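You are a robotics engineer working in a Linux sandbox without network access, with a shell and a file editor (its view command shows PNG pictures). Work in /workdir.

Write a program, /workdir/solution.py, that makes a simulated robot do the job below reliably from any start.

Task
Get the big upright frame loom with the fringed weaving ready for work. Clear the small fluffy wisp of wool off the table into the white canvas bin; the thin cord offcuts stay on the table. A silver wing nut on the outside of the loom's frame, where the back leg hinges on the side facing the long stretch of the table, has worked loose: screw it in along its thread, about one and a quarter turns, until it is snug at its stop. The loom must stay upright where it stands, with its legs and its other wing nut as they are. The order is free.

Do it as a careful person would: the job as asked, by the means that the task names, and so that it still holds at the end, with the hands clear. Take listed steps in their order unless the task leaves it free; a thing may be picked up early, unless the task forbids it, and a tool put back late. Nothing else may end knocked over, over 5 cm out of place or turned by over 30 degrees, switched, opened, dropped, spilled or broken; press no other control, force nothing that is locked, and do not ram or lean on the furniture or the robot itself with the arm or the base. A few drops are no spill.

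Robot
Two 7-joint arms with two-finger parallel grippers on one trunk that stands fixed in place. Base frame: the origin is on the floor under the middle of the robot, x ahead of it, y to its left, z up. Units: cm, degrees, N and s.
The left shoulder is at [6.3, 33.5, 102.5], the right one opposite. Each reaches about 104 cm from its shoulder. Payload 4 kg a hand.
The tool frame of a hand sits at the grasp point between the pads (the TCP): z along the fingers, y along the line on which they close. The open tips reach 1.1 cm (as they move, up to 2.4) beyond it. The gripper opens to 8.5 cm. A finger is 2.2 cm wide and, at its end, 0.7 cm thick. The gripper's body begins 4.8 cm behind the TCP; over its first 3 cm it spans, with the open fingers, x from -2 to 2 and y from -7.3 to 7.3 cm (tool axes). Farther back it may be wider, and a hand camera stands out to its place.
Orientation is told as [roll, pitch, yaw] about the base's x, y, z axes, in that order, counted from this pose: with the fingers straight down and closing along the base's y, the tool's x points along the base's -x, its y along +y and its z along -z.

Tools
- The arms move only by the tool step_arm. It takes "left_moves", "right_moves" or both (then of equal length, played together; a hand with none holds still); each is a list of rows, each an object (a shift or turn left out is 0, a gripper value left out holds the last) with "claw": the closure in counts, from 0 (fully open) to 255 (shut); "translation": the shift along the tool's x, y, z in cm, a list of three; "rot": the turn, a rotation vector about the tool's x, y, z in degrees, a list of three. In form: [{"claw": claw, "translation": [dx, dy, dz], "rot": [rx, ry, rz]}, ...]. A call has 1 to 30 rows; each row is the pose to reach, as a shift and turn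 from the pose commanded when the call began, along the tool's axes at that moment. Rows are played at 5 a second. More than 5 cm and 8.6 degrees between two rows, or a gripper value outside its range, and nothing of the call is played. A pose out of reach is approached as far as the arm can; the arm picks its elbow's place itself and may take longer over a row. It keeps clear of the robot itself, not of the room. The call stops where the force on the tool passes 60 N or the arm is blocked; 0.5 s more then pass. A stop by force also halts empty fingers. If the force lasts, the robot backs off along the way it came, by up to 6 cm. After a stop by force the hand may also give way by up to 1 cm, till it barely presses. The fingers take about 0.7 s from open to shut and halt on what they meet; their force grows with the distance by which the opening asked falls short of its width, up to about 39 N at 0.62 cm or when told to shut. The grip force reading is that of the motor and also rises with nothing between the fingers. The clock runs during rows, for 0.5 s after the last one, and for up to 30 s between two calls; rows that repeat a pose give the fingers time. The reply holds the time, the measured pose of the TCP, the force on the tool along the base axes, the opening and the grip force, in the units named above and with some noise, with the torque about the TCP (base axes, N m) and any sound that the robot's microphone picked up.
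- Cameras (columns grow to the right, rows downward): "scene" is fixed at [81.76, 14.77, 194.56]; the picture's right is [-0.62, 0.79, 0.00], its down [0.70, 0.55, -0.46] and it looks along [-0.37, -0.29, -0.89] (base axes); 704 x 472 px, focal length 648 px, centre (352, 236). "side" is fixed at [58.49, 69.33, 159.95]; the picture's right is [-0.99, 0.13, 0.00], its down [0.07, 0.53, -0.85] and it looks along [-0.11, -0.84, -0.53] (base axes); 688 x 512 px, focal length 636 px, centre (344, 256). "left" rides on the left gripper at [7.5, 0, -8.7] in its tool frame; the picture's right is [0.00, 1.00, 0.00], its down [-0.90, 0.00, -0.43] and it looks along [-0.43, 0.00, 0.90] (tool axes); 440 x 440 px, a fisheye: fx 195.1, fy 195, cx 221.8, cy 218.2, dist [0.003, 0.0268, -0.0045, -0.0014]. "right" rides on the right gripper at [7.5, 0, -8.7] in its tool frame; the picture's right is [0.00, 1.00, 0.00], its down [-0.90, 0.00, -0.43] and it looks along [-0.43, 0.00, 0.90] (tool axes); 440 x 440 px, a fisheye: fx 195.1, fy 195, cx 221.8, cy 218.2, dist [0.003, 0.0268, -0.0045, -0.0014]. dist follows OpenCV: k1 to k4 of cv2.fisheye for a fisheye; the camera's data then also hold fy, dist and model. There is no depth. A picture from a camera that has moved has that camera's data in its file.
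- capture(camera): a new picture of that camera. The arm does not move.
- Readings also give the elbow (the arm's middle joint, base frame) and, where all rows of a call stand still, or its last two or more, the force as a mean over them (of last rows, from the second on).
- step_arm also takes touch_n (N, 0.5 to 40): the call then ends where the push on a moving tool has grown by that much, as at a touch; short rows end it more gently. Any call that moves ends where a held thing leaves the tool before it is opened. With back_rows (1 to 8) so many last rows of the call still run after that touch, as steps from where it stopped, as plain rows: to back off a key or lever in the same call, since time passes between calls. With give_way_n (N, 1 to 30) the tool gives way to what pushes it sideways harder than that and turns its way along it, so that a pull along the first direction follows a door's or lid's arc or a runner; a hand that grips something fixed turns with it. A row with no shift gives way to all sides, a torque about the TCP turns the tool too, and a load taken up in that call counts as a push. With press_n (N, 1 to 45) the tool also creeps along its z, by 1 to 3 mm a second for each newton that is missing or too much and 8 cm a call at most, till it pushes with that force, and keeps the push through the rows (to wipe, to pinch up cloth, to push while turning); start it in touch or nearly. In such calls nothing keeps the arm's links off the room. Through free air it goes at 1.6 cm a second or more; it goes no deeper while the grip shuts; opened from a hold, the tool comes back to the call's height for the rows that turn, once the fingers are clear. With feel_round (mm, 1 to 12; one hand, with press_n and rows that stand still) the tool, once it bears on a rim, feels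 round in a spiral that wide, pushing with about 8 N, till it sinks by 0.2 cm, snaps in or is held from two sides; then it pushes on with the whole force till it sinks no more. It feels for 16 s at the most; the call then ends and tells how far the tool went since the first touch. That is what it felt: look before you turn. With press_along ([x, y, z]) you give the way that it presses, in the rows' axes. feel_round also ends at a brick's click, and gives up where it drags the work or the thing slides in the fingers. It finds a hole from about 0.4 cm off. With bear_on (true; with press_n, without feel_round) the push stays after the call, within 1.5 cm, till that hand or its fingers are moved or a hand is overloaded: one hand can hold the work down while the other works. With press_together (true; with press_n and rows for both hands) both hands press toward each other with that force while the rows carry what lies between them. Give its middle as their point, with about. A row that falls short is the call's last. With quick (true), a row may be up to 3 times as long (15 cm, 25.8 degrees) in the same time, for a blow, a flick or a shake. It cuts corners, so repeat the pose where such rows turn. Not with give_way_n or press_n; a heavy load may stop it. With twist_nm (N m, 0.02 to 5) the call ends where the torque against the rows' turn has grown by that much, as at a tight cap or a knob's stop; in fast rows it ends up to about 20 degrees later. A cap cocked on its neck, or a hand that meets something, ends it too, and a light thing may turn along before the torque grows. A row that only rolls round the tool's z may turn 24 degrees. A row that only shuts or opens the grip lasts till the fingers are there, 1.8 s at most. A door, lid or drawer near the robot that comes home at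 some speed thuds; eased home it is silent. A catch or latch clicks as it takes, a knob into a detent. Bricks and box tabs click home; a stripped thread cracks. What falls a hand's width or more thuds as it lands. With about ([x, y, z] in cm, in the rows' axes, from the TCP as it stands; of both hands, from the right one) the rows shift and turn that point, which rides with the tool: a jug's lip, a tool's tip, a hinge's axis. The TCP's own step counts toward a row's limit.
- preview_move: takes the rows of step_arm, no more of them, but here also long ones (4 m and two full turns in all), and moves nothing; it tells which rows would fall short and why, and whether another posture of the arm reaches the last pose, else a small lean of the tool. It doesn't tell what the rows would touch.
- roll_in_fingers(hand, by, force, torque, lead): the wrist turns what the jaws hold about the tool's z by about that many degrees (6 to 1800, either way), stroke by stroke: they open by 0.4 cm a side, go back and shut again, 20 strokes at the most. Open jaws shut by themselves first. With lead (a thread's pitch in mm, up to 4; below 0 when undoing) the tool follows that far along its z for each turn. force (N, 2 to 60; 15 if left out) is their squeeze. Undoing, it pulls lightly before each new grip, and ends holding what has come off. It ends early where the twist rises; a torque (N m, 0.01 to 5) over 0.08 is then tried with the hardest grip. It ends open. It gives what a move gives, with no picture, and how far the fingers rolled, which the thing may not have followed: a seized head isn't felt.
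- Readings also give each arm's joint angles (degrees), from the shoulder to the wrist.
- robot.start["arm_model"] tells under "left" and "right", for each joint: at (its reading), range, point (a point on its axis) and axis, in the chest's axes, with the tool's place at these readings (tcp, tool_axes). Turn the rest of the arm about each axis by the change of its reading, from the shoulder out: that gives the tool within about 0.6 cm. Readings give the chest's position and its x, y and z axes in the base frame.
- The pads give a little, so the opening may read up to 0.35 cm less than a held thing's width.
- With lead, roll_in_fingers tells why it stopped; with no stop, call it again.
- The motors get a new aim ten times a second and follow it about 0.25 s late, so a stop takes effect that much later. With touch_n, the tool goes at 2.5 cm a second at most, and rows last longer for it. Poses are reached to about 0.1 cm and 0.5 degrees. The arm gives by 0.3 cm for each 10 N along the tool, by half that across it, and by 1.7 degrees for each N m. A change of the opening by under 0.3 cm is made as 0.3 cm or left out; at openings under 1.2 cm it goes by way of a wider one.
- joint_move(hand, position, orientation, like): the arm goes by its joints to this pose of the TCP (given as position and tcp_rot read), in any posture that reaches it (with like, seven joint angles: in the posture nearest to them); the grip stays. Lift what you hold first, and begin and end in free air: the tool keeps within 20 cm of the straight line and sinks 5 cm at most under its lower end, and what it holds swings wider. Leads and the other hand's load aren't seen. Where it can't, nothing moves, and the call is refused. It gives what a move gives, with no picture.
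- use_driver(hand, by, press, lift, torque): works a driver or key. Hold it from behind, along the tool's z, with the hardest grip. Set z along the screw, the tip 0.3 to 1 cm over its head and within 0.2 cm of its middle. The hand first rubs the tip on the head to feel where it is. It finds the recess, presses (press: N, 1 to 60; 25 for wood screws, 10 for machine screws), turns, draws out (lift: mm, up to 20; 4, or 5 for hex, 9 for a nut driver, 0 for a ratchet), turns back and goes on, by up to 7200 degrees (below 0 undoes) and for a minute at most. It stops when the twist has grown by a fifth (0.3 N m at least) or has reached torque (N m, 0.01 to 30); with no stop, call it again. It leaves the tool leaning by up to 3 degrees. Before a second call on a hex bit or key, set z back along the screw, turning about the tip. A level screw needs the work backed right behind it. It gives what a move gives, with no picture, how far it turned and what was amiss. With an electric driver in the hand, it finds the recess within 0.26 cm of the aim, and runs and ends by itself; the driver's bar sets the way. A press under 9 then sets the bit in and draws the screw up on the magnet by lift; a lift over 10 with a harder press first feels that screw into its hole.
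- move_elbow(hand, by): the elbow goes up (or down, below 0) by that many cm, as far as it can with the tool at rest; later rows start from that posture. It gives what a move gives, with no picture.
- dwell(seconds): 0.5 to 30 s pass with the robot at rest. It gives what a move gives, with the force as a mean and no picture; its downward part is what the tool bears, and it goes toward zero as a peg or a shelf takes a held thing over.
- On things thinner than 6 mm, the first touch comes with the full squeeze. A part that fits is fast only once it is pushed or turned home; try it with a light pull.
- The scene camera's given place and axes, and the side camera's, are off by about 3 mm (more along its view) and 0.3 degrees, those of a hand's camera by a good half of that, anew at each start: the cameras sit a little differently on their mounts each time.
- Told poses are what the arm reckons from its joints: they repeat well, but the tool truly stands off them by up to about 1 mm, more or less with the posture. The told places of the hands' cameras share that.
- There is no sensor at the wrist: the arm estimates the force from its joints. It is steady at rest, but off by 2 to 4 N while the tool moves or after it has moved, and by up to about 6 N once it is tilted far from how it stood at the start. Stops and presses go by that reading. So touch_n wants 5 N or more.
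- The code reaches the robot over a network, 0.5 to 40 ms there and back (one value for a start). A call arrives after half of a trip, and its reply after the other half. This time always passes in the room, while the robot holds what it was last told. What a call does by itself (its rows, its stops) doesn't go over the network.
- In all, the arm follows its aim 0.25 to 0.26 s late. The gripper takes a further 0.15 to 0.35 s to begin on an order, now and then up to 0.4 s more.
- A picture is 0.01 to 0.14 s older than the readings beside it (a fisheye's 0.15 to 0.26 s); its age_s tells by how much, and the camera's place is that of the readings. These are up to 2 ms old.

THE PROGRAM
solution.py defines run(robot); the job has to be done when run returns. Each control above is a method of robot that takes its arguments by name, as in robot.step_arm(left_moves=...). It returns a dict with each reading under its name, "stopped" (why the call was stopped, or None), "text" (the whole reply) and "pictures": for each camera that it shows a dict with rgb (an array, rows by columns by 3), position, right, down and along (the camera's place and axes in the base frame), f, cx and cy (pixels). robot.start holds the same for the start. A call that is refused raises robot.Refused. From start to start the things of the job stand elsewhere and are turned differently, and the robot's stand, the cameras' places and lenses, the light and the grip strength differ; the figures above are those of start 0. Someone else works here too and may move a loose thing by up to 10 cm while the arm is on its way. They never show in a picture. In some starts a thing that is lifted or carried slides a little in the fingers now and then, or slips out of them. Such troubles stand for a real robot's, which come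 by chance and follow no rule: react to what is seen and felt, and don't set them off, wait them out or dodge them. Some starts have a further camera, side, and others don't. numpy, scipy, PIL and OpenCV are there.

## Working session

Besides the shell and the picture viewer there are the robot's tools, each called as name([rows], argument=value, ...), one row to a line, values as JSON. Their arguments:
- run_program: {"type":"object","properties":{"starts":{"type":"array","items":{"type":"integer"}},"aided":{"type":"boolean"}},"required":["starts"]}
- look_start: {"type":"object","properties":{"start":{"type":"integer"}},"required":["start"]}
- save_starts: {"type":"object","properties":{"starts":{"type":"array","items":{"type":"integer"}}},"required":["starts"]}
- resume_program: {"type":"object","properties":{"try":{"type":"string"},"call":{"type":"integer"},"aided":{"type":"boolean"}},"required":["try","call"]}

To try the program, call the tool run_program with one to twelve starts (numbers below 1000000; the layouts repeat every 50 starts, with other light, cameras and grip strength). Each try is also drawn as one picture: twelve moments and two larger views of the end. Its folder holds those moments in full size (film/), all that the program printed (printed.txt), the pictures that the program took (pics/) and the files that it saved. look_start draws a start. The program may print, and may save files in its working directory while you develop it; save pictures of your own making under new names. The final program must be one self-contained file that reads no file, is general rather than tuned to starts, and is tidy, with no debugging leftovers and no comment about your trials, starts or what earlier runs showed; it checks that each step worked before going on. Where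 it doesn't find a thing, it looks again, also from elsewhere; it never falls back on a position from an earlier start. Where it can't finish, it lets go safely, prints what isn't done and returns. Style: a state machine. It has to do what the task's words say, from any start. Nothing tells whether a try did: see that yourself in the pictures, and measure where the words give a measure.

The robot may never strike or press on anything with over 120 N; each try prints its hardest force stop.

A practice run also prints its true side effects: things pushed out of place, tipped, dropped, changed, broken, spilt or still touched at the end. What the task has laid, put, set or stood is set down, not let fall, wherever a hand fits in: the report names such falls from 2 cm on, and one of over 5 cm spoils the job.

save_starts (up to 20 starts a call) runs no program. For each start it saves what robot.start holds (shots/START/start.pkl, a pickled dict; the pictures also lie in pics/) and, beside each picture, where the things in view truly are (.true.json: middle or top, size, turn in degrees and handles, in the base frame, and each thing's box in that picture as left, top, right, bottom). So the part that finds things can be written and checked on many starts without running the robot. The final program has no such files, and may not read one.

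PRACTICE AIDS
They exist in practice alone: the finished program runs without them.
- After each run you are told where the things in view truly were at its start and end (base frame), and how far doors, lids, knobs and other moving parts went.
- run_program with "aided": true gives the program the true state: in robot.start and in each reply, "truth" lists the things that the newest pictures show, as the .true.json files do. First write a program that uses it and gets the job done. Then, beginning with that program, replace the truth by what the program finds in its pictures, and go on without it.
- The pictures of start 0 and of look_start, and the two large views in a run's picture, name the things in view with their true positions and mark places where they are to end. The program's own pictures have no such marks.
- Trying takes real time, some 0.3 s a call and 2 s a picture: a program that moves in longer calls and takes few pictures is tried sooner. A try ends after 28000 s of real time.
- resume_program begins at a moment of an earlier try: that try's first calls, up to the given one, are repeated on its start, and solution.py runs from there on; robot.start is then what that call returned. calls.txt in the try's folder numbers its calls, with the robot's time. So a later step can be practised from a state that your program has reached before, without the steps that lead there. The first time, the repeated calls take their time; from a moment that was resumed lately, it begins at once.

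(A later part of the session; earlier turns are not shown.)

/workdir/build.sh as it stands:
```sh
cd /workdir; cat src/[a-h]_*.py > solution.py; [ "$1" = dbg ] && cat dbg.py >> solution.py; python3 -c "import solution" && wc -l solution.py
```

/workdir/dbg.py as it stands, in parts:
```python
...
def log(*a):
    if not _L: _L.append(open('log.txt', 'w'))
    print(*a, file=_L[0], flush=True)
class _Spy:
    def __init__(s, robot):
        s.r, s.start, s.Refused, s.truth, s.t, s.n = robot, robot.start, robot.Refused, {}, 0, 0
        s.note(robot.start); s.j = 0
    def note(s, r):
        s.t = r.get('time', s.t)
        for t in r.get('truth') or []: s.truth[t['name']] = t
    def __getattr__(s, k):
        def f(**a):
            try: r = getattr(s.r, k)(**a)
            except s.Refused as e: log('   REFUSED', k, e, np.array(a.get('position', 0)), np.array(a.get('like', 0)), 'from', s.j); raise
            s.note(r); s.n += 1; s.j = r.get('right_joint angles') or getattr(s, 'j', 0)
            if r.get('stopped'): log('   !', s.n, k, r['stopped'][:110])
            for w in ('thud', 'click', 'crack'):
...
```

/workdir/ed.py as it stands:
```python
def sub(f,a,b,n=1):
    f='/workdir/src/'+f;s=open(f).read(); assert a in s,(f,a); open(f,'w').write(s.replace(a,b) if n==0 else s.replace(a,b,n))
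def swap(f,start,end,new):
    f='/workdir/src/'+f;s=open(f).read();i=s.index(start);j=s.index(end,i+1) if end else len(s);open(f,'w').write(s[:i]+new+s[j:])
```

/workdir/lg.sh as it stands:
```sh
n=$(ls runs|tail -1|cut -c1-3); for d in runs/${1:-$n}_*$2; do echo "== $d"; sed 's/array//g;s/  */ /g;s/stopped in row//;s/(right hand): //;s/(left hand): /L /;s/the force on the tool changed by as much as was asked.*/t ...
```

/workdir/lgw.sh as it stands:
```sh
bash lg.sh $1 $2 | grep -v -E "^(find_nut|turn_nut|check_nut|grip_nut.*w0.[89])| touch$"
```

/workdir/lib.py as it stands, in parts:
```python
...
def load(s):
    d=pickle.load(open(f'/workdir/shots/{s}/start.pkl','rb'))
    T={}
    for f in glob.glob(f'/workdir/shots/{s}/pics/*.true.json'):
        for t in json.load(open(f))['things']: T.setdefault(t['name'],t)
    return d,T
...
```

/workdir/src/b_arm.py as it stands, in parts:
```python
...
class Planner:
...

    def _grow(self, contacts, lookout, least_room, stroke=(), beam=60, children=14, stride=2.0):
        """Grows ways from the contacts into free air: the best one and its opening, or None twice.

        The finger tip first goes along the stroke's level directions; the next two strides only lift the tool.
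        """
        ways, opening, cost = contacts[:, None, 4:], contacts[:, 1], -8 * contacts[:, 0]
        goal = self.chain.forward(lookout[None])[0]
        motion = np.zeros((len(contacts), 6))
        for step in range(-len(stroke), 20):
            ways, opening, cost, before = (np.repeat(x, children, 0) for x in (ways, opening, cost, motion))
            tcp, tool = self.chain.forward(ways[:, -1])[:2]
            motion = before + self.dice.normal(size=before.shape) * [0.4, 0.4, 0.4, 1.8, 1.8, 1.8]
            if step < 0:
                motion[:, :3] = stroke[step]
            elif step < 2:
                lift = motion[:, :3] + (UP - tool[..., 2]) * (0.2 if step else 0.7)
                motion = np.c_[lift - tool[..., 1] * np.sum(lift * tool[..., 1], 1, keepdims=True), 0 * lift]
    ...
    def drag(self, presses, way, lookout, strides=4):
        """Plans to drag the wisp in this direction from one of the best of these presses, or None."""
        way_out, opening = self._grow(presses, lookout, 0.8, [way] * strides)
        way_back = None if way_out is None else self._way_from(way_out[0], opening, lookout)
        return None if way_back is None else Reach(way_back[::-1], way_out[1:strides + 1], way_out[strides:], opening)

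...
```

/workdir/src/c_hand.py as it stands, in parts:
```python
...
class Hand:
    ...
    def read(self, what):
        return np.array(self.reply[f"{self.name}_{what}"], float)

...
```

```bash
cd /workdir; cat > /tmp/e.py <<'E'
from ed import *
sub('b_arm.py',"def _grow(self, contacts, lookout, least_room, stroke=(), beam=60, children=14, stride=2.0):","def _grow(self, contacts, lookout, least_room, stroke=(), longest=20, beam=60, children=14, stride=2.0):")
sub('b_arm.py',"for step in range(-len(stroke), 20):","for step in range(-len(stroke), longest):")
sub('b_arm.py',"self._grow(presses, lookout, 0.8, [way] * strides)","self._grow(presses, lookout, 0.8, [way] * strides, longest=11)")
E
PYTHONPATH=. python3 /tmp/e.py; bash build.sh dbg; export OMP_NUM_THREADS=1; (timeout 500 python3 t_plan.py 19 > /tmp/a.txt 2>&1 &) ; timeout 500 python3 t_plan.py 12 32; sleep 5; cat /tmp/a.txt
```

```text
1440 solution.py
12 [17. -6.] -165 [ 56. -14.] 38s drag_wisp n8 w8.3 1.4 1.5 0.9 1.4 2.1 sl9 sk86 t24 sh-4.5 1.6 2.1 2.4 1.7 [ 8.  1. -0.]
12 [22. -5.] -165 [ 56. -14.] 4s grip_wisp n7 w8.1 1.2 1.6 1.8 1.9 2.6 sl6 sk50 t25 sh-0.4 
32 [20. -4.] -124 [ 61. -14.] 38s drag_wisp n7 w6.9 1.2 1.3 1.1 1.4 2.5 sl30 sk34 t31 sh0.6 1.5 1.8 1.8 1.6 [ 2. -8.  0.]
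32 [21. -8.] -124 [ 61. -14.] 3s grip_wisp n8 w8.0 1.1 1.5 1.8 1.9 2.3 sl10 sk51 t34 sh-0.2 
19 [17. -9.] 7 [ 61. -14.] 52s drag_wisp n9 w8.4 1.3 1.5 1.6 1.7 2.2 sl17 sk89 t35 sh4.4 1.6 2.1 2.4 2.7 [8. 1. 0.]
19 [21. -8.] 7 [ 61. -14.] 3s grip_wisp n8 w8.4 0.6 1.0 1.5 1.7 2.2 sl7 sk48 t34 sh1.4 
```

run_program(starts=[5,19,21,23], aided=true)

```text
start 5: the program ran to its end; ended at 377 s after 213 calls; force stops 0; side effects: loom leg left was forced against its lock; picture: runs/027_start5/film.png
truly, at the start (base frame, cm): wisp of wool middle [94.2, -9.2, 76.1], turned -120.0 degrees; left wing nut middle [56.4, -18.8, 112.8], turned to 450.0 degrees (shut 0.0, open 450.0); chunky yarn ball middle [52.2, 5.2, 91.8], turned -90.0 degrees; frame loom middle [51.8, -42.5, 102.8], turned -90.0 degrees; left loom leg middle [64.0, -19.9, 95.0], turned to 48.0 degrees (shut 0.0, open 80.0); cotton warp spool middle [42.6, -7.3, 82.5], turned -90.0 degrees; canvas storage bin middle [52.1, 12.8, 86.5], turned -90.0 degrees; cotton fringe cord middle [37.2, -28.1, 80.8]; cotton fringe cord middle [37.0, -26.3, 80.3]; cotton fringe cord middle [36.8, -24.3, 79.8]; cotton fringe cord middle [37.3, -29.0, 81.0]
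truly, at the end (base frame, cm): wisp of wool middle [51.5, 15.0, 90.2], turned -88.0 degrees; left wing nut middle [56.6, -18.9, 112.7], turned to -0.0 degrees (shut 0.0, open 450.0); left loom leg middle [64.3, -20.0, 94.9], turned to 48.6 degrees (shut 0.0, open 80.0); chunky yarn ball middle [52.2, 5.3, 91.8], turned -90.0 degrees; bundle of black silk middle [79.7, 17.9, 96.4], turned -110.0 degrees; bundle of olive silk middle [88.4, 12.0, 97.6], turned -70.0 degrees; coil of white roving middle [51.6, 9.8, 82.5], turned -90.0 degrees; canvas storage bin middle [52.1, 12.8, 86.5], turned -90.0 degrees; cord offcut middle [64.1, -8.6, 75.5]; ball of cotton rope middle [83.4, -8.4, 80.7], turned -86.0 degrees; cord offcut middle [61.8, -6.5, 75.3]; cord offcut middle [59.1, -5.2, 75.4]; cord offcut middle [66.8, 0.2, 75.1]; cotton warp spool middle [42.6, -7.3, 82.5], turned -90.0 degrees; cord offcut middle [57.1, -10.5, 75.4]; cord offcut middle [53.8, -11.7, 75.4]
truly, parts that move: left wing nut turns from 0 (shut) to 450 (open) degrees: 450 at the start, -0.1 to 450 on the way, -0 at the end; left loom leg turns from 0 (shut) to 80 (open) degrees: 48 at the start, 46.8 to 48.7 on the way, 48.6 at the end; right loom leg turns from 0 (shut) to 80 (open) degrees: 48 at the start, 48 to 48.7 on the way, 48.6 at the end; right wing nut turns from 0 (shut) to 450 (open) degrees: 120 at the start, 120 to 120 on the way, 120 at the end

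start 19: the program ran to its end; ended at 362 s after 192 calls; force stops 0; side effects: none; picture: runs/027_start19/film.png
truly, at the start (base frame, cm): wisp of wool middle [78.0, -23.2, 76.1], turned 7.0 degrees; left wing nut middle [61.4, -13.8, 112.8], turned to 450.0 degrees (shut 0.0, open 450.0); frame loom middle [56.8, -37.5, 102.8], turned -90.0 degrees; chunky yarn ball middle [57.2, 10.2, 91.8], turned -90.0 degrees; cotton fringe cord middle [42.2, -23.1, 80.8]; cotton fringe cord middle [42.3, -24.0, 81.0]; cotton fringe cord middle [42.0, -21.3, 80.3]; cotton fringe cord middle [42.1, -26.1, 80.9]; cotton fringe cord middle [41.8, -19.3, 79.8]
truly, at the end (base frame, cm): wisp of wool middle [55.8, 17.6, 90.2], turned 63.0 degrees; left wing nut middle [61.4, -13.9, 112.7], turned to -0.0 degrees (shut 0.0, open 450.0); chunky yarn ball middle [57.2, 10.2, 91.8], turned -90.0 degrees; left loom leg middle [69.1, -15.0, 94.9], turned to 48.6 degrees (shut 0.0, open 80.0); coil of white roving middle [56.6, 14.8, 82.5], turned -90.0 degrees; canvas storage bin middle [57.1, 17.8, 86.5], turned -90.0 degrees; bundle of black silk middle [84.7, 22.9, 96.4], turned -110.0 degrees; cotton warp spool middle [47.6, -2.3, 82.5], turned -90.0 degrees; bundle of olive silk middle [93.4, 17.0, 97.6], turned -70.0 degrees; cord offcut middle [64.1, -0.2, 75.4]; bamboo cane middle [48.0, 3.3, 75.6], turned -90.0 degrees; cord offcut middle [66.8, -1.5, 75.3]; cord offcut middle [62.1, -5.5, 75.4]; cord offcut middle [71.8, 5.2, 75.1]; cord offcut middle [58.8, -6.7, 75.4]; cord offcut middle [69.1, -3.6, 75.5]
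truly, parts that move: left wing nut turns from 0 (shut) to 450 (open) degrees: 450 at the start, -0.1 to 450 on the way, -0 at the end; left loom leg turns from 0 (shut) to 80 (open) degrees: 48 at the start, 47.3 to 48.6 on the way, 48.6 at the end; right loom leg turns from 0 (shut) to 80 (open) degrees: 48 at the start, 48 to 48.6 on the way, 48.6 at the end; right wing nut turns from 0 (shut) to 450 (open) degrees: 120 at the start, 120 to 120 on the way, 120 at the end

start 21: the program ran to its end; ended at 382 s after 207 calls; force stops 0; side effects: none; picture: runs/027_start21/film.png
truly, at the start (base frame, cm): wisp of wool middle [94.9, -16.4, 76.1], turned 42.0 degrees; left wing nut middle [56.4, -23.8, 112.8], turned to 450.0 degrees (shut 0.0, open 450.0); chunky yarn ball middle [52.2, 0.2, 91.8], turned -90.0 degrees; frame loom middle [51.8, -47.5, 102.8], turned -90.0 degrees; left loom leg middle [64.0, -24.9, 95.0], turned to 48.0 degrees (shut 0.0, open 80.0); cotton warp spool middle [42.6, -12.3, 82.5], turned -90.0 degrees; canvas storage bin middle [52.1, 7.8, 86.5], turned -90.0 degrees; coil of white roving middle [51.6, 4.8, 82.5], turned -90.0 degrees
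truly, at the end (base frame, cm): wisp of wool middle [51.4, 7.3, 90.2], turned 97.0 degrees; left wing nut middle [56.3, -23.7, 112.7], turned to -0.0 degrees (shut 0.0, open 450.0); left loom leg middle [64.1, -24.7, 94.9], turned to 48.7 degrees (shut 0.0, open 80.0); chunky yarn ball middle [52.2, 0.2, 91.8], turned -90.0 degrees; bundle of black silk middle [79.6, 12.9, 96.4], turned -110.0 degrees; bundle of olive silk middle [88.4, 7.0, 97.6], turned -70.0 degrees; coil of white roving middle [51.6, 4.8, 82.5], turned -90.0 degrees; canvas storage bin middle [52.1, 7.8, 86.5], turned -90.0 degrees; cord offcut middle [64.1, -13.6, 75.5]; cord offcut middle [61.8, -11.5, 75.3]; cord offcut middle [59.1, -10.2, 75.4]; cord offcut middle [66.8, -4.8, 75.1]; ball of cotton rope middle [83.6, -13.9, 80.7], turned -84.0 degrees; cotton warp spool middle [42.6, -12.3, 82.5], turned -90.0 degrees; cord offcut middle [57.1, -15.5, 75.4]; cord offcut middle [53.8, -16.7, 75.4]
truly, parts that move: left wing nut turns from 0 (shut) to 450 (open) degrees: 450 at the start, -0.1 to 450 on the way, -0 at the end; left loom leg turns from 0 (shut) to 80 (open) degrees: 48 at the start, 47.7 to 48.7 on the way, 48.7 at the end; right loom leg turns from 0 (shut) to 80 (open) degrees: 48 at the start, 48 to 48.7 on the way, 48.7 at the end; right wing nut turns from 0 (shut) to 450 (open) degrees: 120 at the start, 120 to 120 on the way, 120 at the end

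start 23: the program ran to its end; ended at 407 s after 218 calls; force stops 0; side effects: none; picture: runs/027_start23/film.png
truly, at the start (base frame, cm): wisp of wool middle [100.1, -11.2, 76.1], turned -147.0 degrees; left wing nut middle [61.4, -18.8, 112.8], turned to 450.0 degrees (shut 0.0, open 450.0); frame loom middle [56.8, -42.5, 102.8], turned -90.0 degrees; chunky yarn ball middle [57.2, 5.2, 91.8], turned -90.0 degrees
truly, at the end (base frame, cm): wisp of wool middle [54.8, 13.9, 90.2], turned 161.0 degrees; left wing nut middle [62.3, -19.7, 112.7], turned to -0.0 degrees (shut 0.0, open 450.0); left loom leg middle [70.0, -21.0, 95.0], turned to 48.4 degrees (shut 0.0, open 80.0); chunky yarn ball middle [57.3, 5.2, 91.8], turned -90.0 degrees; bundle of black silk middle [84.7, 17.9, 96.4], turned -110.0 degrees; bundle of olive silk middle [93.4, 12.0, 97.6], turned -70.0 degrees; coil of white roving middle [56.6, 9.8, 82.5], turned -90.0 degrees; canvas storage bin middle [57.1, 12.8, 86.5], turned -90.0 degrees; cord offcut middle [69.1, -8.6, 75.5]; cord offcut middle [66.8, -6.5, 75.3]; cord offcut middle [64.1, -5.2, 75.4]; ball of cotton rope middle [88.7, -9.2, 80.7], turned -97.0 degrees; cord offcut middle [71.8, 0.2, 75.1]; cotton warp spool middle [47.6, -7.3, 82.5], turned -90.0 degrees; cord offcut middle [62.1, -10.5, 75.4]; cord offcut middle [58.8, -11.7, 75.4]
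truly, parts that move: left wing nut turns from 0 (shut) to 450 (open) degrees: 450 at the start, -0.1 to 450 on the way, -0 at the end; left loom leg turns from 0 (shut) to 80 (open) degrees: 48 at the start, 48 to 48.4 on the way, 48.4 at the end; right loom leg turns from 0 (shut) to 80 (open) degrees: 48 at the start, 48 to 48.1 on the way, 48.1 at the end; right wing nut turns from 0 (shut) to 450 (open) degrees: 120 at the start, 120 to 120 on the way, 120 at the end
```

```bash
cd /workdir; bash lg.sh 027 start5; bash lg.sh 027 start23
```

```text
== runs/027_start5
find_nut #32 t53 cpu2 [ 56.4 -19.2 112.9] wg -156 turned 0 true 450.0
grip_nut #37 t58 w0.83 so 2.75 at [ 56.5 -16.5 112.9]
turn_nut #45 t70 wg 13 turned 169 true 277.4
check_nut #48 t73 wg 18 turned 174 true 277.4
grip_nut #53 t82 w0.83 so 2.75 at [ 56.6 -16.5 113. ]
turn_nut #61 t95 wg 7 turned 343 true 103.4
check_nut #64 t97 wg 10 turned 346 true 103.4
grip_nut #69 t105 w0.91 so 2.75 at [ 56.5 -16.5 112.9]
turn_nut #90 t128 wg -57 turned 459 true -0.1
check_nut #93 t130 wg -64 turned 452 true -0.0
find_wisp #125 t192 cpu8 [94. -9.3] 64 m0.97 lit1 true [94.2, -9.2, 76.1] -120.0 0
choose_reach #125 t192 cpu30 w4.8 push_ball room [1.1 0.9 1. 1.6 2.9 3.9]
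reach_in #132 t240 
push_ball #133 t245 ball [77.9 -4.7] true [78.0, -4.4, 80.7] -90.0 0
withdraw #134 t247 
find_wisp #141 t259 [93.6 -9.1] 60 m0.96 lit0 ball [77.9 -4.2] true [78.0, -4.4, 80.7] -90.0 0 true [94.2, -9.2, 76.1] -120.0 0
choose_reach #141 t259 cpu3 w7.4 grip_wisp room [1.8 2.1 2.6 3.5 3.7 4. ]
reach_in #149 t280 cpu2 
 ! 152 step_arm  1 the held thing left the tool; the commanded pose is now the measured one
grip_wisp #156 t291 at [ 87.4 -10.5 90.3] w1.89 true [90.3, -9.7, 88.7] -160.0 12
carry_wisp #163 t300 cpu3 at [ 51.3 12.9 107. ] w1.89 true [51.4, 15.4, 104.6] -88.0 17
 ! 165 step_arm  8 touch
 ! 167 step_arm  5 touch
set_down #170 t314 at [ 51.3 12.8 107.1] w5.20 true [51.5, 15.0, 90.2] -88.0 0
find_wisp #187 t334 cpu2 ball [77.8 -4.2] true [78.0, -4.4, 80.7] -90.0 0 true [51.5, 15.0, 90.2] -88.0 0
return_ball #193 t339 cpu7 ball [77.8 -4.2] true [78.0, -4.4, 80.7] -90.0 0
reach_in #201 t361 
push_ball #203 t366 ball [83.5 -8.9] true [83.4, -8.4, 80.7] -86.0 0
withdraw #204 t368 
return_ball #211 t376 ball [83.4 -8.1] true [83.4, -8.4, 80.7] -86.0 0
== runs/027_start23
find_nut #32 t53 cpu2 [ 61.6 -19.2 112.8] wg -154 turned 0 true 450.0
grip_nut #37 t59 w0.90 so 2.75 at [ 61.5 -16.6 112.7]
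turn_nut #45 t70 wg 15 turned 169 true 284.3
grip_nut #50 t78 w0.90 so 2.75 at [ 61.5 -16.5 112.7]
turn_nut #58 t89 wg 4 turned 338 true 109.9
grip_nut #63 t98 w0.90 so 2.75 at [ 61.5 -16.6 112.9]
turn_nut #85 t121 wg -57 turned 457 true -0.1
check_nut #88 t123 wg -66 turned 448 true -0.0
find_wisp #116 t180 cpu7 [100.9 -10.4] 38 m0.90 lit10 true [100.1, -11.2, 76.1] -147.0 0
choose_reach #116 t180 cpu28 w6.2 push_ball room [1.1 0.9 1.2 1.8 3.2 4.8]
reach_in #122 t226 
push_ball #123 t232 ball [82.6 -5.3] true [83.7, -5.9, 80.7] -88.0 0
withdraw #124 t233 
find_wisp #131 t245 [100.6 -10.6] 33 m0.96 lit1 ball [83.6 -5.8] true [83.7, -5.9, 80.7] -88.0 0 true [100.1, -11.2, 76.1] -147.0 0
choose_reach #131 t245 cpu4 w7.4 grip_wisp room [0.5 0.9 1.3 2.3 3.3 4.5]
reach_in #142 t269 cpu2 
grip_wisp #149 t280 at [ 91.4 -12.8 91.5] w1.95 true [93.4, -13.5, 89.7] 178.0 7
carry_wisp #156 t290 cpu3 at [ 55. 13.2 107.7] w1.95 true [55.9, 13.2, 105.1] 164.0 36
 ! 158 step_arm  8 touch
 ! 160 step_arm  5 touch
set_down #163 t304 at [ 55. 13.2 107.7] w5.38 true [54.8, 13.9, 90.2] 161.0 0
find_wisp #179 t323 cpu3 ball [83.6 -5.7] true [83.7, -5.9, 80.7] -88.0 0 true [54.8, 13.9, 90.2] 161.0 0
return_ball #185 t328 cpu7 ball [83.4 -5.8] true [83.7, -5.9, 80.7] -88.0 0
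reach_in #191 t349 
push_ball #193 t357 ball [88.6 -9. ] true [89.4, -11.7, 80.7] -97.0 0
withdraw #194 t359 
return_ball #201 t366 cpu7 ball [ 89.3 -11.6] true [89.4, -11.7, 80.7] -97.0 0
reach_in #207 t389 
push_ball #208 t392 ball [88.6 -9. ] true [88.7, -9.2, 80.7] -97.0 0
withdraw #209 t394 
return_ball #216 t405 ball [88.6 -9.1] true [88.7, -9.2, 80.7] -97.0 0
```

```bash
cd /workdir; bash lgw.sh 027 start19; bash lgw.sh 027 start21; ls runs/027_start5; head -c 1500 runs/027_start5/calls.txt; cat runs/027_start5/printed.txt
```

```text
== runs/027_start19
find_wisp #115 t180 cpu7 [ 77.9 -23.4] 9 m0.96 lit0 true [78.0, -23.2, 76.1] 7.0 0
choose_reach #115 t180 cpu52 w8.2 drag_wisp room [1.3 1.6 1.3 1.5 1.7 2.7]
reach_in #122 t225 
drag_wisp #123 t227 true [81.2, -23.1, 76.1] 11.0 0
withdraw #124 t229 
find_wisp #130 t235 [ 81.3 -23.2] 9 m0.96 lit1 true [81.2, -23.1, 76.1] 11.0 0
choose_reach #130 t235 cpu46 w8.3 drag_wisp room [2.3 2.5 2.8 2.6 3. 3.4]
reach_in #137 t278 
drag_wisp #138 t281 true [84.4, -22.3, 76.1] 14.0 0
withdraw #139 t284 
find_wisp #145 t290 [ 84.7 -22.3] 15 m0.96 lit0 true [84.4, -22.3, 76.1] 14.0 0
choose_reach #145 t290 cpu3 w8.3 grip_wisp room [1.1 1.6 2.2 2.7 2.8 3.4]
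reach_in #153 t307 
grip_wisp #160 t316 at [ 84.5 -16.2 91. ] w1.85 true [85.2, -17.0, 89.1] -26.0 18
carry_wisp #167 t327 cpu3 at [ 56.3 17.5 107.2] w1.82 true [56.1, 18.0, 105.0] 63.0 18
set_down #174 t341 at [ 56.3 17.6 107.2] w5.21 true [55.8, 17.6, 90.2] 63.0 0
find_wisp #190 t359 cpu2 true [55.8, 17.6, 90.2] 63.0 0
return_ball #190 t359 
== runs/027_start21
find_wisp #116 t187 cpu9 [ 95.3 -16. ] 47 m0.94 lit2 true [94.9, -16.4, 76.1] 42.0 0
choose_reach #116 t187 cpu27 w6.5 push_ball room [1.1 0.9 0.9 1.4 2.4 3.6]
reach_in #123 t236 cpu3 
push_ball #124 t241 ball [ 77.6 -10.2] true [77.8, -10.4, 80.7] -87.0 0
withdraw #125 t243 
find_wisp #133 t258 cpu3 [ 95. -15.7] 42 m0.95 lit0 ball [ 77.9 -10.2] true [77.8, -10.4, 80.7] -87.0 0 true [94.9, -16.4, 76.1] 42.0 0
choose_reach #133 t258 cpu4 w6.3 grip_wisp room [2.7 3.1 3.6 4. 4.6 5.1]
reach_in #144 t282 cpu2 
grip_wisp #150 t290 at [ 86. -17.5 91.4] w1.84 true [86.7, -17.9, 89.7] 4.0 13
carry_wisp #158 t304 cpu5 at [ 51.3 7.6 107. ] w1.79 true [51.3, 7.7, 105.1] 97.0 17
set_down #165 t318 at [ 51.3 7.5 107.1] w5.09 true [51.4, 7.3, 90.2] 97.0 0
find_wisp #182 t340 cpu3 ball [ 77.9 -10.2] true [77.8, -10.4, 80.7] -87.0 0 true [51.4, 7.3, 90.2] 97.0 0
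return_ball #188 t344 cpu7 ball [ 77.9 -10.2] true [77.8, -10.4, 80.7] -87.0 0
reach_in #195 t365 
push_ball #196 t369 ball [ 83.6 -13.8] true [83.6, -13.9, 80.7] -84.0 0
withdraw #197 t371 
return_ball #205 t380 cpu2 ball [ 83.6 -13.7] true [83.6, -13.9, 80.7] -84.0 0
calls.txt
film
film.png
log.txt
pics
printed.txt
solution.py
1 6.3 s joint_move
2 8.4 s joint_move
3 10.6 s joint_move
4 11.3 s step_arm
5 12.3 s dwell
6 12.3 s capture
7 20.2 s step_arm
8 21.2 s dwell
9 21.2 s capture
10 24.2 s step_arm
11 25.6 s step_arm
12 27.9 s step_arm
13 29.2 s step_arm
14 33.5 s joint_move
15 35.7 s joint_move
16 37.8 s joint_move
17 38.9 s step_arm
18 39.6 s step_arm
19 40.3 s step_arm
20 41.3 s dwell
21 41.4 s capture
22 42.7 s step_arm
23 43.7 s dwell
24 43.7 s capture
25 45.0 s step_arm
26 48.8 s step_arm
27 49.5 s step_arm
28 50.5 s dwell
29 50.5 s capture
30 51.8 s step_arm
31 52.8 s dwell
32 52.8 s capture
33 54.2 s step_arm
34 55.2 s step_arm
35 55.9 s step_arm
36 57.2 s step_arm
37 58.3 s step_arm
38 60.5 s step_arm
39 62.0 s step_arm
40 63.6 s step_arm
41 65.1 s step_arm
42 66.7 s step_arm
43 67.8 s step_arm
44 69.6 s step_arm
45 70.5 s step_arm
46 72.4 s step_arm
47 73.4 s dwell
48 73.4 s capture
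49 75.2 s step_arm
50 79.0 s step_arm
51 79.7 s step_arm
52 81.0 s step_arm
53 82.3 s step_arm
54 83.8 s step_arm
55 86.1 s step_arm
56 87.6 s step_arm
57 89.1 s step_arm
58 90.6 s step_arm
59 91.7 s step_arm
60 93.8 s step_arm
61 94.7 s step_arm
62 96.0 s step_arm
63 97.0 s dwell
64 97.0 s capture
65 98.3 s step_arm
66 102.1 s step_arm
67 102.8 s step_arm
68 104.1 s step_arm
69 105.4 s step_arm
70 107.0 s step_arm
71 107.8 s step_arm
72 109.5 s step_arm
73 110.5 s step_arm
74 111.4 s step_arm
75 112.3 s step_arm
76 113.2 s step_arm
77 114.2 s step_arm
78 115.1 s step_arm
79 116.0 s step_arm
80 116.9 s step_
```

```bash
cd /workdir; cat > /tmp/e.py <<'E'
s=open('dbg.py').read()
s=s.replace("""        for t in r.get('truth') or []: s.truth[t['name']] = t
""","""        for t in r.get('truth') or []:
            s.truth[t['name']] = t
            if t['name'] in ('left loom leg', 'right loom leg', 'frame loom'):
                v = np.r_[t['now']] if 'now' in t else np.r_[t['centre']]
                o = s.last.setdefault(t['name'], v)
                if np.abs(v - o).max() > 0.25: log('   ~', s.n + 1, t['name'], v, 'F', np.array(r.get('left_wrist_force', 0)), np.array(r.get('right_wrist_force', 0)), 'T', np.array(r.get('left_wrist_torque', 0)) * 10); s.last[t['name']] = v
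""").replace("        s.note(robot.start); s.j = 0","        s.last = {}; s.note(robot.start); s.j = 0")
open('dbg.py','w').write(s)
E
python3 /tmp/e.py; bash build.sh dbg; python3 -c "
from lib import load
d,T=load(5)
for k in ('left loom leg','frame loom','left wing nut'): print(T[k])"
```

```text
1445 solution.py
{'name': 'left loom leg', 'centre': [64.0, -19.9, 95.0], 'moves': 'turns', 'axis': [0.0, -1.0, 0.0], 'pivot': [56.4, -19.9, 112.8], 'now': 48.0, 'shut_open': [0.0, 80.0], 'box': [344, 307, 441, 453]}
{'name': 'frame loom', 'centre': [51.8, -42.5, 102.8], 'size': [45.0, 28.6, 55.6], 'yaw': -90.0, 'tilt': 0, 'foot_top_z': [75.0, 130.6], 'box': [253, 220, 575, 512]}
{'name': 'left wing nut', 'centre': [56.4, -18.8, 112.8], 'handles': [[56.4, -18.3, 112.8]], 'moves': 'turns', 'axis': [0.0, 1.0, 0.0], 'pivot': [56.4, -19.3, 112.8], 'now': 450.0, 'shut_open': [0.0, 450.0]}
```

run_program(starts=[5], aided=true)

```text
start 5: the program ran to its end; ended at 352 s after 203 calls; force stops 0; side effects: none; picture: runs/028_start5/film.png
truly, at the start (base frame, cm): wisp of wool middle [94.2, -9.2, 76.1], turned -120.0 degrees; left wing nut middle [56.4, -18.8, 112.8], turned to 450.0 degrees (shut 0.0, open 450.0); chunky yarn ball middle [52.2, 5.2, 91.8], turned -90.0 degrees; frame loom middle [51.8, -42.5, 102.8], turned -90.0 degrees; left loom leg middle [64.0, -19.9, 95.0], turned to 48.0 degrees (shut 0.0, open 80.0); cotton warp spool middle [42.6, -7.3, 82.5], turned -90.0 degrees; canvas storage bin middle [52.1, 12.8, 86.5], turned -90.0 degrees; cotton fringe cord middle [37.2, -28.1, 80.8]; cotton fringe cord middle [37.0, -26.3, 80.3]; cotton fringe cord middle [36.8, -24.3, 79.8]; cotton fringe cord middle [37.3, -29.0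, 81.0]
truly, at the end (base frame, cm): wisp of wool middle [52.2, 15.2, 90.2], turned -94.0 degrees; left wing nut middle [56.5, -18.9, 112.7], turned to -0.0 degrees (shut 0.0, open 450.0); left loom leg middle [64.3, -20.0, 94.9], turned to 48.6 degrees (shut 0.0, open 80.0); chunky yarn ball middle [52.2, 5.2, 91.8], turned -90.0 degrees; bundle of black silk middle [79.7, 17.9, 96.4], turned -110.0 degrees; bundle of olive silk middle [88.4, 12.0, 97.6], turned -70.0 degrees; coil of white roving middle [51.6, 9.8, 82.5], turned -90.0 degrees; canvas storage bin middle [52.1, 12.8, 86.5], turned -90.0 degrees; cord offcut middle [64.1, -8.6, 75.5]; ball of cotton rope middle [82.8, -10.4, 80.7], turned -93.0 degrees; cord offcut middle [61.8, -6.5, 75.3]; cord offcut middle [59.1, -5.2, 75.4]; cord offcut middle [66.8, 0.2, 75.1]; cotton warp spool middle [42.6, -7.3, 82.5], turned -90.0 degrees; cord offcut middle [57.1, -10.5, 75.4]; cord offcut middle [53.8, -11.7, 75.4]
truly, parts that move: left wing nut turns from 0 (shut) to 450 (open) degrees: 450 at the start, -0.1 to 450 on the way, -0 at the end; left loom leg turns from 0 (shut) to 80 (open) degrees: 48 at the start, 47.3 to 48.6 on the way, 48.6 at the end; right loom leg turns from 0 (shut) to 80 (open) degrees: 48 at the start, 48 to 48.6 on the way, 48.6 at the end; right wing nut turns from 0 (shut) to 450 (open) degrees: 120 at the start, 120 to 120 on the way, 120 at the end
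```

```bash
cd /workdir; bash lg.sh 028 start5; grep -n "~" runs/028_start5/log.txt
```

```text
== runs/028_start5
find_nut #32 t53 cpu2 [ 56.4 -19.2 112.9] wg -150 turned 0 true 450.0
grip_nut #37 t59 w0.83 so 2.75 at [ 56.4 -16.5 112.9]
 ~ 40 left loom leg [47.6] F [ 4.4 0.2 -5.5] [-1.8 -2.8 0. ] T [ 1.7 -0.7 -4.5]
 ~ 44 left loom leg [48.4] F [ 5. 1.5 -1. ] [ 0.1 1.3 -0.4] T [ 0.7 -1.4 -4. ]
 ~ 44 right loom leg [48.4] F [ 5. 1.5 -1. ] [ 0.1 1.3 -0.4] T [ 0.7 -1.4 -4. ]
turn_nut #45 t71 wg 18 turned 168 true 282.1
grip_nut #50 t79 w0.88 so 2.75 at [ 56.5 -16.5 112.9]
 ~ 53 left loom leg [47.5] F [ 4.2 1.6 -4.6] [-3.5 -2.4 -0.6] T [ 1.8 0.2 -4.9]
 ~ 57 left loom leg [48.5] F [ 4.3 1.5 -0.7] [-1.3 1. -0.6] T [ 1.3 -0.3 -4.6]
turn_nut #58 t91 wg 7 turned 337 true 104.8
grip_nut #63 t100 w0.88 so 2.75 at [ 56.5 -16.5 112.9]
 ~ 81 right loom leg [48.1] F [ 6.6 4.1 -4.1] [-4.9 -1.3 -0.9] T [ 1.7 9.4 -5.5]
 ~ 83 right loom leg [48.5] F [ 5.9 1.5 -0.7] [-1.6 2. 0.3] T [ 1.3 0.2 -5.4]
turn_nut #84 t122 wg -60 turned 450 true -0.1
check_nut #87 t125 wg -64 turned 446 true -0.0
find_wisp #119 t186 cpu8 [93.9 -9.3] 59 m0.96 lit0 true [94.2, -9.2, 76.1] -120.0 0
choose_reach #119 t186 cpu28 w6.0 push_ball room [1.1 0.9 0.9 1.7 2.8 4.1]
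reach_in #125 t227 
push_ball #126 t231 ball [77.4 -5.2] true [77.6, -4.8, 80.7] -90.0 0
withdraw #127 t233 
find_wisp #134 t240 [93.4 -9.3] 60 m0.96 lit1 ball [77.4 -4.6] true [77.6, -4.8, 80.7] -90.0 0 true [94.2, -9.2, 76.1] -120.0 0
choose_reach #134 t240 cpu3 w7.5 grip_wisp room [1.9 2.2 2.5 2.9 4.1 4.9]
reach_in #142 t260 cpu2 
 ! 145 step_arm  1 the held thing left the tool; the commanded pose is now the measured one
grip_wisp #149 t270 at [ 88.5 -12.1 91.1] w1.76 true [92.5, -12.2, 90.0] -178.0 10
carry_wisp #157 t281 cpu3 at [ 51.4 13. 107.2] w1.76 true [52.1, 15.7, 103.9] -101.0 26
 ! 159 step_arm  7 touch
 ! 161 step_arm  4 touch
set_down #164 t295 at [ 51.4 13.1 107.2] w5.04 true [52.2, 15.2, 90.2] -94.0 0
find_wisp #181 t315 cpu3 ball [77.4 -4.6] true [77.6, -4.8, 80.7] -90.0 0 true [52.2, 15.2, 90.2] -94.0 0
return_ball #187 t320 cpu7 ball [77.4 -4.6] true [77.6, -4.8, 80.7] -90.0 0
reach_in #192 t338 
push_ball #194 t344 ball [83.4 -8.8] true [82.8, -10.4, 80.7] -93.0 0
withdraw #195 t346 
return_ball #201 t350 ball [ 83.1 -10.4] true [82.8, -10.4, 80.7] -93.0 0
5:   ~ 40 left loom leg [47.6] F [ 4.4  0.2 -5.5] [-1.8 -2.8  0. ] T [ 1.7 -0.7 -4.5]
6:   ~ 44 left loom leg [48.4] F [ 5.   1.5 -1. ] [ 0.1  1.3 -0.4] T [ 0.7 -1.4 -4. ]
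7:   ~ 44 right loom leg [48.4] F [ 5.   1.5 -1. ] [ 0.1  1.3 -0.4] T [ 0.7 -1.4 -4. ]
10:   ~ 53 left loom leg [47.5] F [ 4.2  1.6 -4.6] [-3.5 -2.4 -0.6] T [ 1.8  0.2 -4.9]
11:   ~ 57 left loom leg [48.5] F [ 4.3  1.5 -0.7] [-1.3  1.  -0.6] T [ 1.3 -0.3 -4.6]
14:   ~ 81 right loom leg [48.1] F [ 6.6  4.1 -4.1] [-4.9 -1.3 -0.9] T [ 1.7  9.4 -5.5]
15:   ~ 83 right loom leg [48.5] F [ 5.9  1.5 -0.7] [-1.6  2.   0.3] T [ 1.3  0.2 -5.4]
```

```bash
cd /workdir; cat > solution.py <<'E'
def run(robot):
    r = robot.start
    print([(t['name'], t.get('now')) for t in r.get('truth') or [] if 'now' in t], r['left_wrist_force'], r['left_wrist_torque'], r['right_wrist_force'], r['left_width'], r['left_position'])
E
```

```text
(no output)
```

resume_program(try="027_start5", call=64, aided=true)

```text
start 5: the program ran to its end; ended at 97 s after 0 calls; force stops 0; side effects: loom is still touched; loom leg left was forced against its lock; picture: runs/029_start5/film.png
truly, at the start (base frame, cm): wisp of wool middle [94.2, -9.2, 76.1], turned -120.0 degrees; left wing nut middle [56.4, -18.8, 112.8], turned to 450.0 degrees (shut 0.0, open 450.0); chunky yarn ball middle [52.2, 5.2, 91.8], turned -90.0 degrees; frame loom middle [51.8, -42.5, 102.8], turned -90.0 degrees; left loom leg middle [64.0, -19.9, 95.0], turned to 48.0 degrees (shut 0.0, open 80.0); cotton warp spool middle [42.6, -7.3, 82.5], turned -90.0 degrees; canvas storage bin middle [52.1, 12.8, 86.5], turned -90.0 degrees; cotton fringe cord middle [37.2, -28.1, 80.8]; cotton fringe cord middle [37.0, -26.3, 80.3]; cotton fringe cord middle [36.8, -24.3, 79.8]; cotton fringe cord middle [37.3, -29.0, 81.0]
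truly, at the end (base frame, cm): wisp of wool middle [94.2, -9.2, 76.1], turned -120.0 degrees; left wing nut middle [56.5, -18.6, 112.7], turned to 103.4 degrees (shut 0.0, open 450.0); left loom leg middle [64.2, -19.7, 95.0], turned to 48.5 degrees (shut 0.0, open 80.0); chunky yarn ball middle [52.2, 5.2, 91.8], turned -90.0 degrees; right loom leg middle [64.1, -65.0, 95.0], turned to 48.5 degrees (shut 0.0, open 80.0); cotton warp spool middle [42.6, -7.3, 82.5], turned -90.0 degrees; frame loom middle [51.8, -42.3, 102.8], turned -90.0 degrees; cord offcut middle [57.1, -10.5, 75.4]; cord offcut middle [64.1, -8.6, 75.5]; cord offcut middle [61.8, -6.5, 75.3]; cord offcut middle [59.1, -5.2, 75.4]; coil of white roving middle [51.6, 9.8, 82.5], turned -90.0 degrees; cotton fringe cord middle [36.8, -24.2, 79.8]; cotton fringe cord middle [37.0, -26.2, 80.3]; cotton fringe cord middle [37.2, -27.9, 80.8]; cord offcut middle [66.8, 0.2, 75.1]
truly, parts that move: left wing nut turns from 0 (shut) to 450 (open) degrees: 450 at the start, 92.1 to 450 on the way, 103.4 at the end; left loom leg turns from 0 (shut) to 80 (open) degrees: 48 at the start, 46.8 to 48.7 on the way, 48.5 at the end; right loom leg turns from 0 (shut) to 80 (open) degrees: 48 at the start, 48 to 48.7 on the way, 48.5 at the end
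[('left wing nut', 103.4), ('left loom leg', 48.5), ('right loom leg', 48.5)] [5.4, 1.4, -2.6] [-0.39, -0.05, -0.32] [-3.1, 4.0, -1.1] 8.51 [57.89, -14.75, 106.01]
```

resume_program(try="027_start5", call=93, aided=true)

```text
start 5: the program ran to its end; ended at 131 s after 0 calls; force stops 0; side effects: loom is still touched; loom leg left was forced against its lock; picture: runs/030_start5/film.png
truly, at the start (base frame, cm): wisp of wool middle [94.2, -9.2, 76.1], turned -120.0 degrees; left wing nut middle [56.4, -18.8, 112.8], turned to 450.0 degrees (shut 0.0, open 450.0); chunky yarn ball middle [52.2, 5.2, 91.8], turned -90.0 degrees; frame loom middle [51.8, -42.5, 102.8], turned -90.0 degrees; left loom leg middle [64.0, -19.9, 95.0], turned to 48.0 degrees (shut 0.0, open 80.0); cotton warp spool middle [42.6, -7.3, 82.5], turned -90.0 degrees; canvas storage bin middle [52.1, 12.8, 86.5], turned -90.0 degrees; cotton fringe cord middle [37.2, -28.1, 80.8]; cotton fringe cord middle [37.0, -26.3, 80.3]; cotton fringe cord middle [36.8, -24.3, 79.8]; cotton fringe cord middle [37.3, -29.0, 81.0]
truly, at the end (base frame, cm): wisp of wool middle [94.2, -9.2, 76.1], turned -120.0 degrees; left wing nut middle [56.6, -18.9, 112.7], turned to -0.0 degrees (shut 0.0, open 450.0); left loom leg middle [64.3, -20.0, 94.9], turned to 48.6 degrees (shut 0.0, open 80.0); chunky yarn ball middle [52.2, 5.2, 91.8], turned -90.0 degrees; cotton warp spool middle [42.6, -7.3, 82.5], turned -90.0 degrees; right loom leg middle [64.1, -65.3, 94.9], turned to 48.6 degrees (shut 0.0, open 80.0); frame loom middle [51.8, -42.5, 102.7], turned -90.0 degrees; cord offcut middle [53.8, -11.7, 75.4]; cotton fringe cord middle [36.9, -24.3, 79.8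]; cotton fringe cord middle [37.0, -26.2, 80.3]; cord offcut middle [57.1, -10.5, 75.4]; cord offcut middle [59.1, -5.2, 75.4]; coil of white roving middle [51.6, 9.8, 82.5], turned -90.0 degrees; cord offcut middle [61.8, -6.5, 75.3]; cord offcut middle [64.1, -8.6, 75.5]; bamboo cane middle [43.0, -1.7, 75.6], turned -90.0 degrees
truly, parts that move: left wing nut turns from 0 (shut) to 450 (open) degrees: 450 at the start, -0.1 to 450 on the way, -0 at the end; left loom leg turns from 0 (shut) to 80 (open) degrees: 48 at the start, 48 to 48.6 on the way, 48.6 at the end; right loom leg turns from 0 (shut) to 80 (open) degrees: 48.5 at the start, 48.1 to 48.6 on the way, 48.6 at the end
[('left wing nut', -0.0), ('left loom leg', 48.6), ('right loom leg', 48.6)] [5.7, 0.0, 0.8] [0.29, -0.13, -0.4] [-2.8, 2.5, 0.4] 8.51 [51.15, -14.5, 108.49]
```

```bash
cd /workdir; cat > solution.py <<'E'
import numpy as np
def run(robot):
    def show(tag, r):
        T = {t['name']: t for t in r.get('truth') or []}
        n = T.get('left wing nut', {})
        print(tag, 'nut', n.get('now'), n.get('pivot'), 'leg', T.get('left loom leg', {}).get('now'), T.get('right loom leg', {}).get('now'), 'F', r['left_wrist_force'], 'T', r['left_wrist_torque'], 'R', r['right_wrist_force'], 'w', r['left_width'], r['left_position'])
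    show(0, robot.start)
    for k in range(1, 16):
        r = robot.step_arm(left_moves=[{'rot': [0, 0, 6]}, {'rot': [0, 0, 12.3]}])
        show(k, r)
E
```

```text
(no output)
```

resume_program(try="027_start5", call=37, aided=true)

```text
start 5: the program ran to its end; ended at 74 s after 15 calls; force stops 0; side effects: loom is still touched; wing nut left is still touched; picture: runs/031_start5/film.png
truly, at the start (base frame, cm): wisp of wool middle [94.2, -9.2, 76.1], turned -120.0 degrees; left wing nut middle [56.4, -18.8, 112.8], turned to 450.0 degrees (shut 0.0, open 450.0); chunky yarn ball middle [52.2, 5.2, 91.8], turned -90.0 degrees; frame loom middle [51.8, -42.5, 102.8], turned -90.0 degrees; left loom leg middle [64.0, -19.9, 95.0], turned to 48.0 degrees (shut 0.0, open 80.0); cotton warp spool middle [42.6, -7.3, 82.5], turned -90.0 degrees; canvas storage bin middle [52.1, 12.8, 86.5], turned -90.0 degrees; cotton fringe cord middle [37.2, -28.1, 80.8]; cotton fringe cord middle [37.0, -26.3, 80.3]; cotton fringe cord middle [36.8, -24.3, 79.8]; cotton fringe cord middle [37.3, -29.0, 81.0]
truly, at the end (base frame, cm): wisp of wool middle [94.2, -9.2, 76.1], turned -120.0 degrees; left wing nut middle [56.6, -19.0, 112.9], turned to 266.6 degrees (shut 0.0, open 450.0); left loom leg middle [64.1, -20.1, 95.0], turned to 47.6 degrees (shut 0.0, open 80.0); right loom leg middle [64.0, -65.4, 95.0], turned to 48.0 degrees (shut 0.0, open 80.0); frame loom middle [51.8, -42.7, 102.9], turned -90.0 degrees; chunky yarn ball middle [52.2, 5.2, 91.8], turned -90.0 degrees; cotton warp spool middle [42.6, -7.3, 82.5], turned -90.0 degrees; cord offcut middle [53.8, -11.7, 75.4]; cord offcut middle [57.1, -10.5, 75.4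]; cord offcut middle [64.1, -8.6, 75.5]; cotton fringe cord middle [37.3, -28.1, 81.0]; cord offcut middle [61.8, -6.5, 75.3]; cotton fringe cord middle [37.1, -26.4, 80.4]; cord offcut middle [59.1, -5.2, 75.4]; cotton fringe cord middle [36.9, -24.3, 79.9]; cotton fringe cord middle [37.4, -29.0, 81.1]
truly, parts that move: left wing nut turns from 0 (shut) to 450 (open) degrees: 450 at the start, 266.6 to 450 on the way, 266.6 at the end; left loom leg turns from 0 (shut) to 80 (open) degrees: 48 at the start, 47.2 to 48 on the way, 47.6 at the end; right loom leg turns from 0 (shut) to 80 (open) degrees: 48 at the start, 48 to 48.1 on the way, 48 at the end
0 nut 450.0 [56.4, -19.4, 112.8] leg 48.0 48.1 F [3.7, 1.2, -0.8] T [0.03, -0.13, -0.49] R [-3.1, 1.5, -0.3] w 0.83 [56.48, -16.53, 112.88]
1 nut 448.1 [56.4, -19.4, 112.8] leg 48.0 48.1 F [4.8, 1.2, -0.9] T [0.12, -0.15, -0.63] R [-3.4, 0.9, -0.3] w 0.8 [56.48, -16.45, 112.88]
2 nut 436.8 [56.5, -19.4, 112.8] leg 48.0 48.1 F [5.2, 1.5, -0.1] T [0.19, -0.07, -0.58] R [-3.6, 0.7, -0.6] w 0.8 [56.5, -16.45, 112.87]
3 nut 425.3 [56.5, -19.4, 112.8] leg 48.0 48.1 F [4.8, 0.8, 0.3] T [0.26, 0.03, -0.43] R [-3.9, 0.6, -0.6] w 0.8 [56.49, -16.44, 112.86]
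4 nut 413.9 [56.5, -19.4, 112.8] leg 48.0 48.1 F [6.2, 0.7, -3.1] T [0.0, -0.09, -0.59] R [-3.8, -0.2, -0.6] w 0.8 [56.51, -16.46, 112.88]
5 nut 402.9 [56.5, -19.5, 112.8] leg 47.8 48.1 F [3.0, 1.4, -3.1] T [0.28, 0.03, -0.29] R [-4.4, -2.8, -0.2] w 0.8 [56.49, -16.48, 112.92]
6 nut 390.8 [56.5, -19.5, 112.8] leg 47.8 48.1 F [4.8, 0.7, -4.9] T [0.13, -0.01, -0.6] R [-4.4, -3.6, -0.1] w 0.8 [56.5, -16.48, 112.92]
7 nut 378.4 [56.5, -19.5, 112.9] leg 47.7 48.1 F [4.7, 1.1, -3.7] T [0.52, 0.07, -0.48] R [-4.4, -3.9, -0.2] w 0.8 [56.5, -16.48, 112.91]
8 nut 366.1 [56.4, -19.5, 112.9] leg 47.6 48.1 F [3.9, 1.4, -5.3] T [0.22, 0.06, -0.66] R [-1.2, -3.5, 0.4] w 0.8 [56.44, -16.46, 112.92]
9 nut 353.3 [56.4, -19.5, 113.0] leg 47.2 48.0 F [6.2, 2.6, -0.8] T [0.41, -0.14, -0.7] R [-3.1, -2.9, 1.1] w 0.8 [56.46, -16.45, 112.97]
10 nut 327.8 [56.6, -19.5, 112.9] leg 47.6 48.1 F [5.3, 5.1, -1.8] T [0.1, -0.15, -0.4] R [-2.1, -4.1, -0.9] w 0.19 [56.65, -16.23, 112.95]
11 nut 315.6 [56.5, -19.5, 112.9] leg 47.6 48.1 F [5.3, 5.5, -1.3] T [0.18, -0.01, -0.46] R [-2.4, -3.6, -0.9] w 0.19 [56.61, -16.22, 112.97]
12 nut 303.4 [56.5, -19.5, 112.9] leg 47.6 48.1 F [6.0, 5.0, -0.3] T [0.54, -0.09, -0.83] R [-2.3, -3.9, -0.8] w 0.19 [56.64, -16.24, 112.97]
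13 nut 291.3 [56.5, -19.5, 112.9] leg 47.6 48.1 F [6.3, 5.7, -1.9] T [0.2, -0.1, -0.46] R [-1.6, -3.6, -0.9] w 0.19 [56.63, -16.24, 112.97]
14 nut 278.9 [56.6, -19.5, 112.9] leg 47.7 48.0 F [5.9, 4.7, -1.1] T [0.28, -0.05, -0.38] R [-1.8, -3.0, -1.5] w 0.19 [56.65, -16.24, 112.96]
15 nut 266.6 [56.6, -19.5, 112.9] leg 47.6 48.0 F [5.5, 5.2, -2.0] T [0.21, -0.01, -0.28] R [-1.1, -4.5, -0.5] w 0.19 [56.66, -16.26, 112.96]
```

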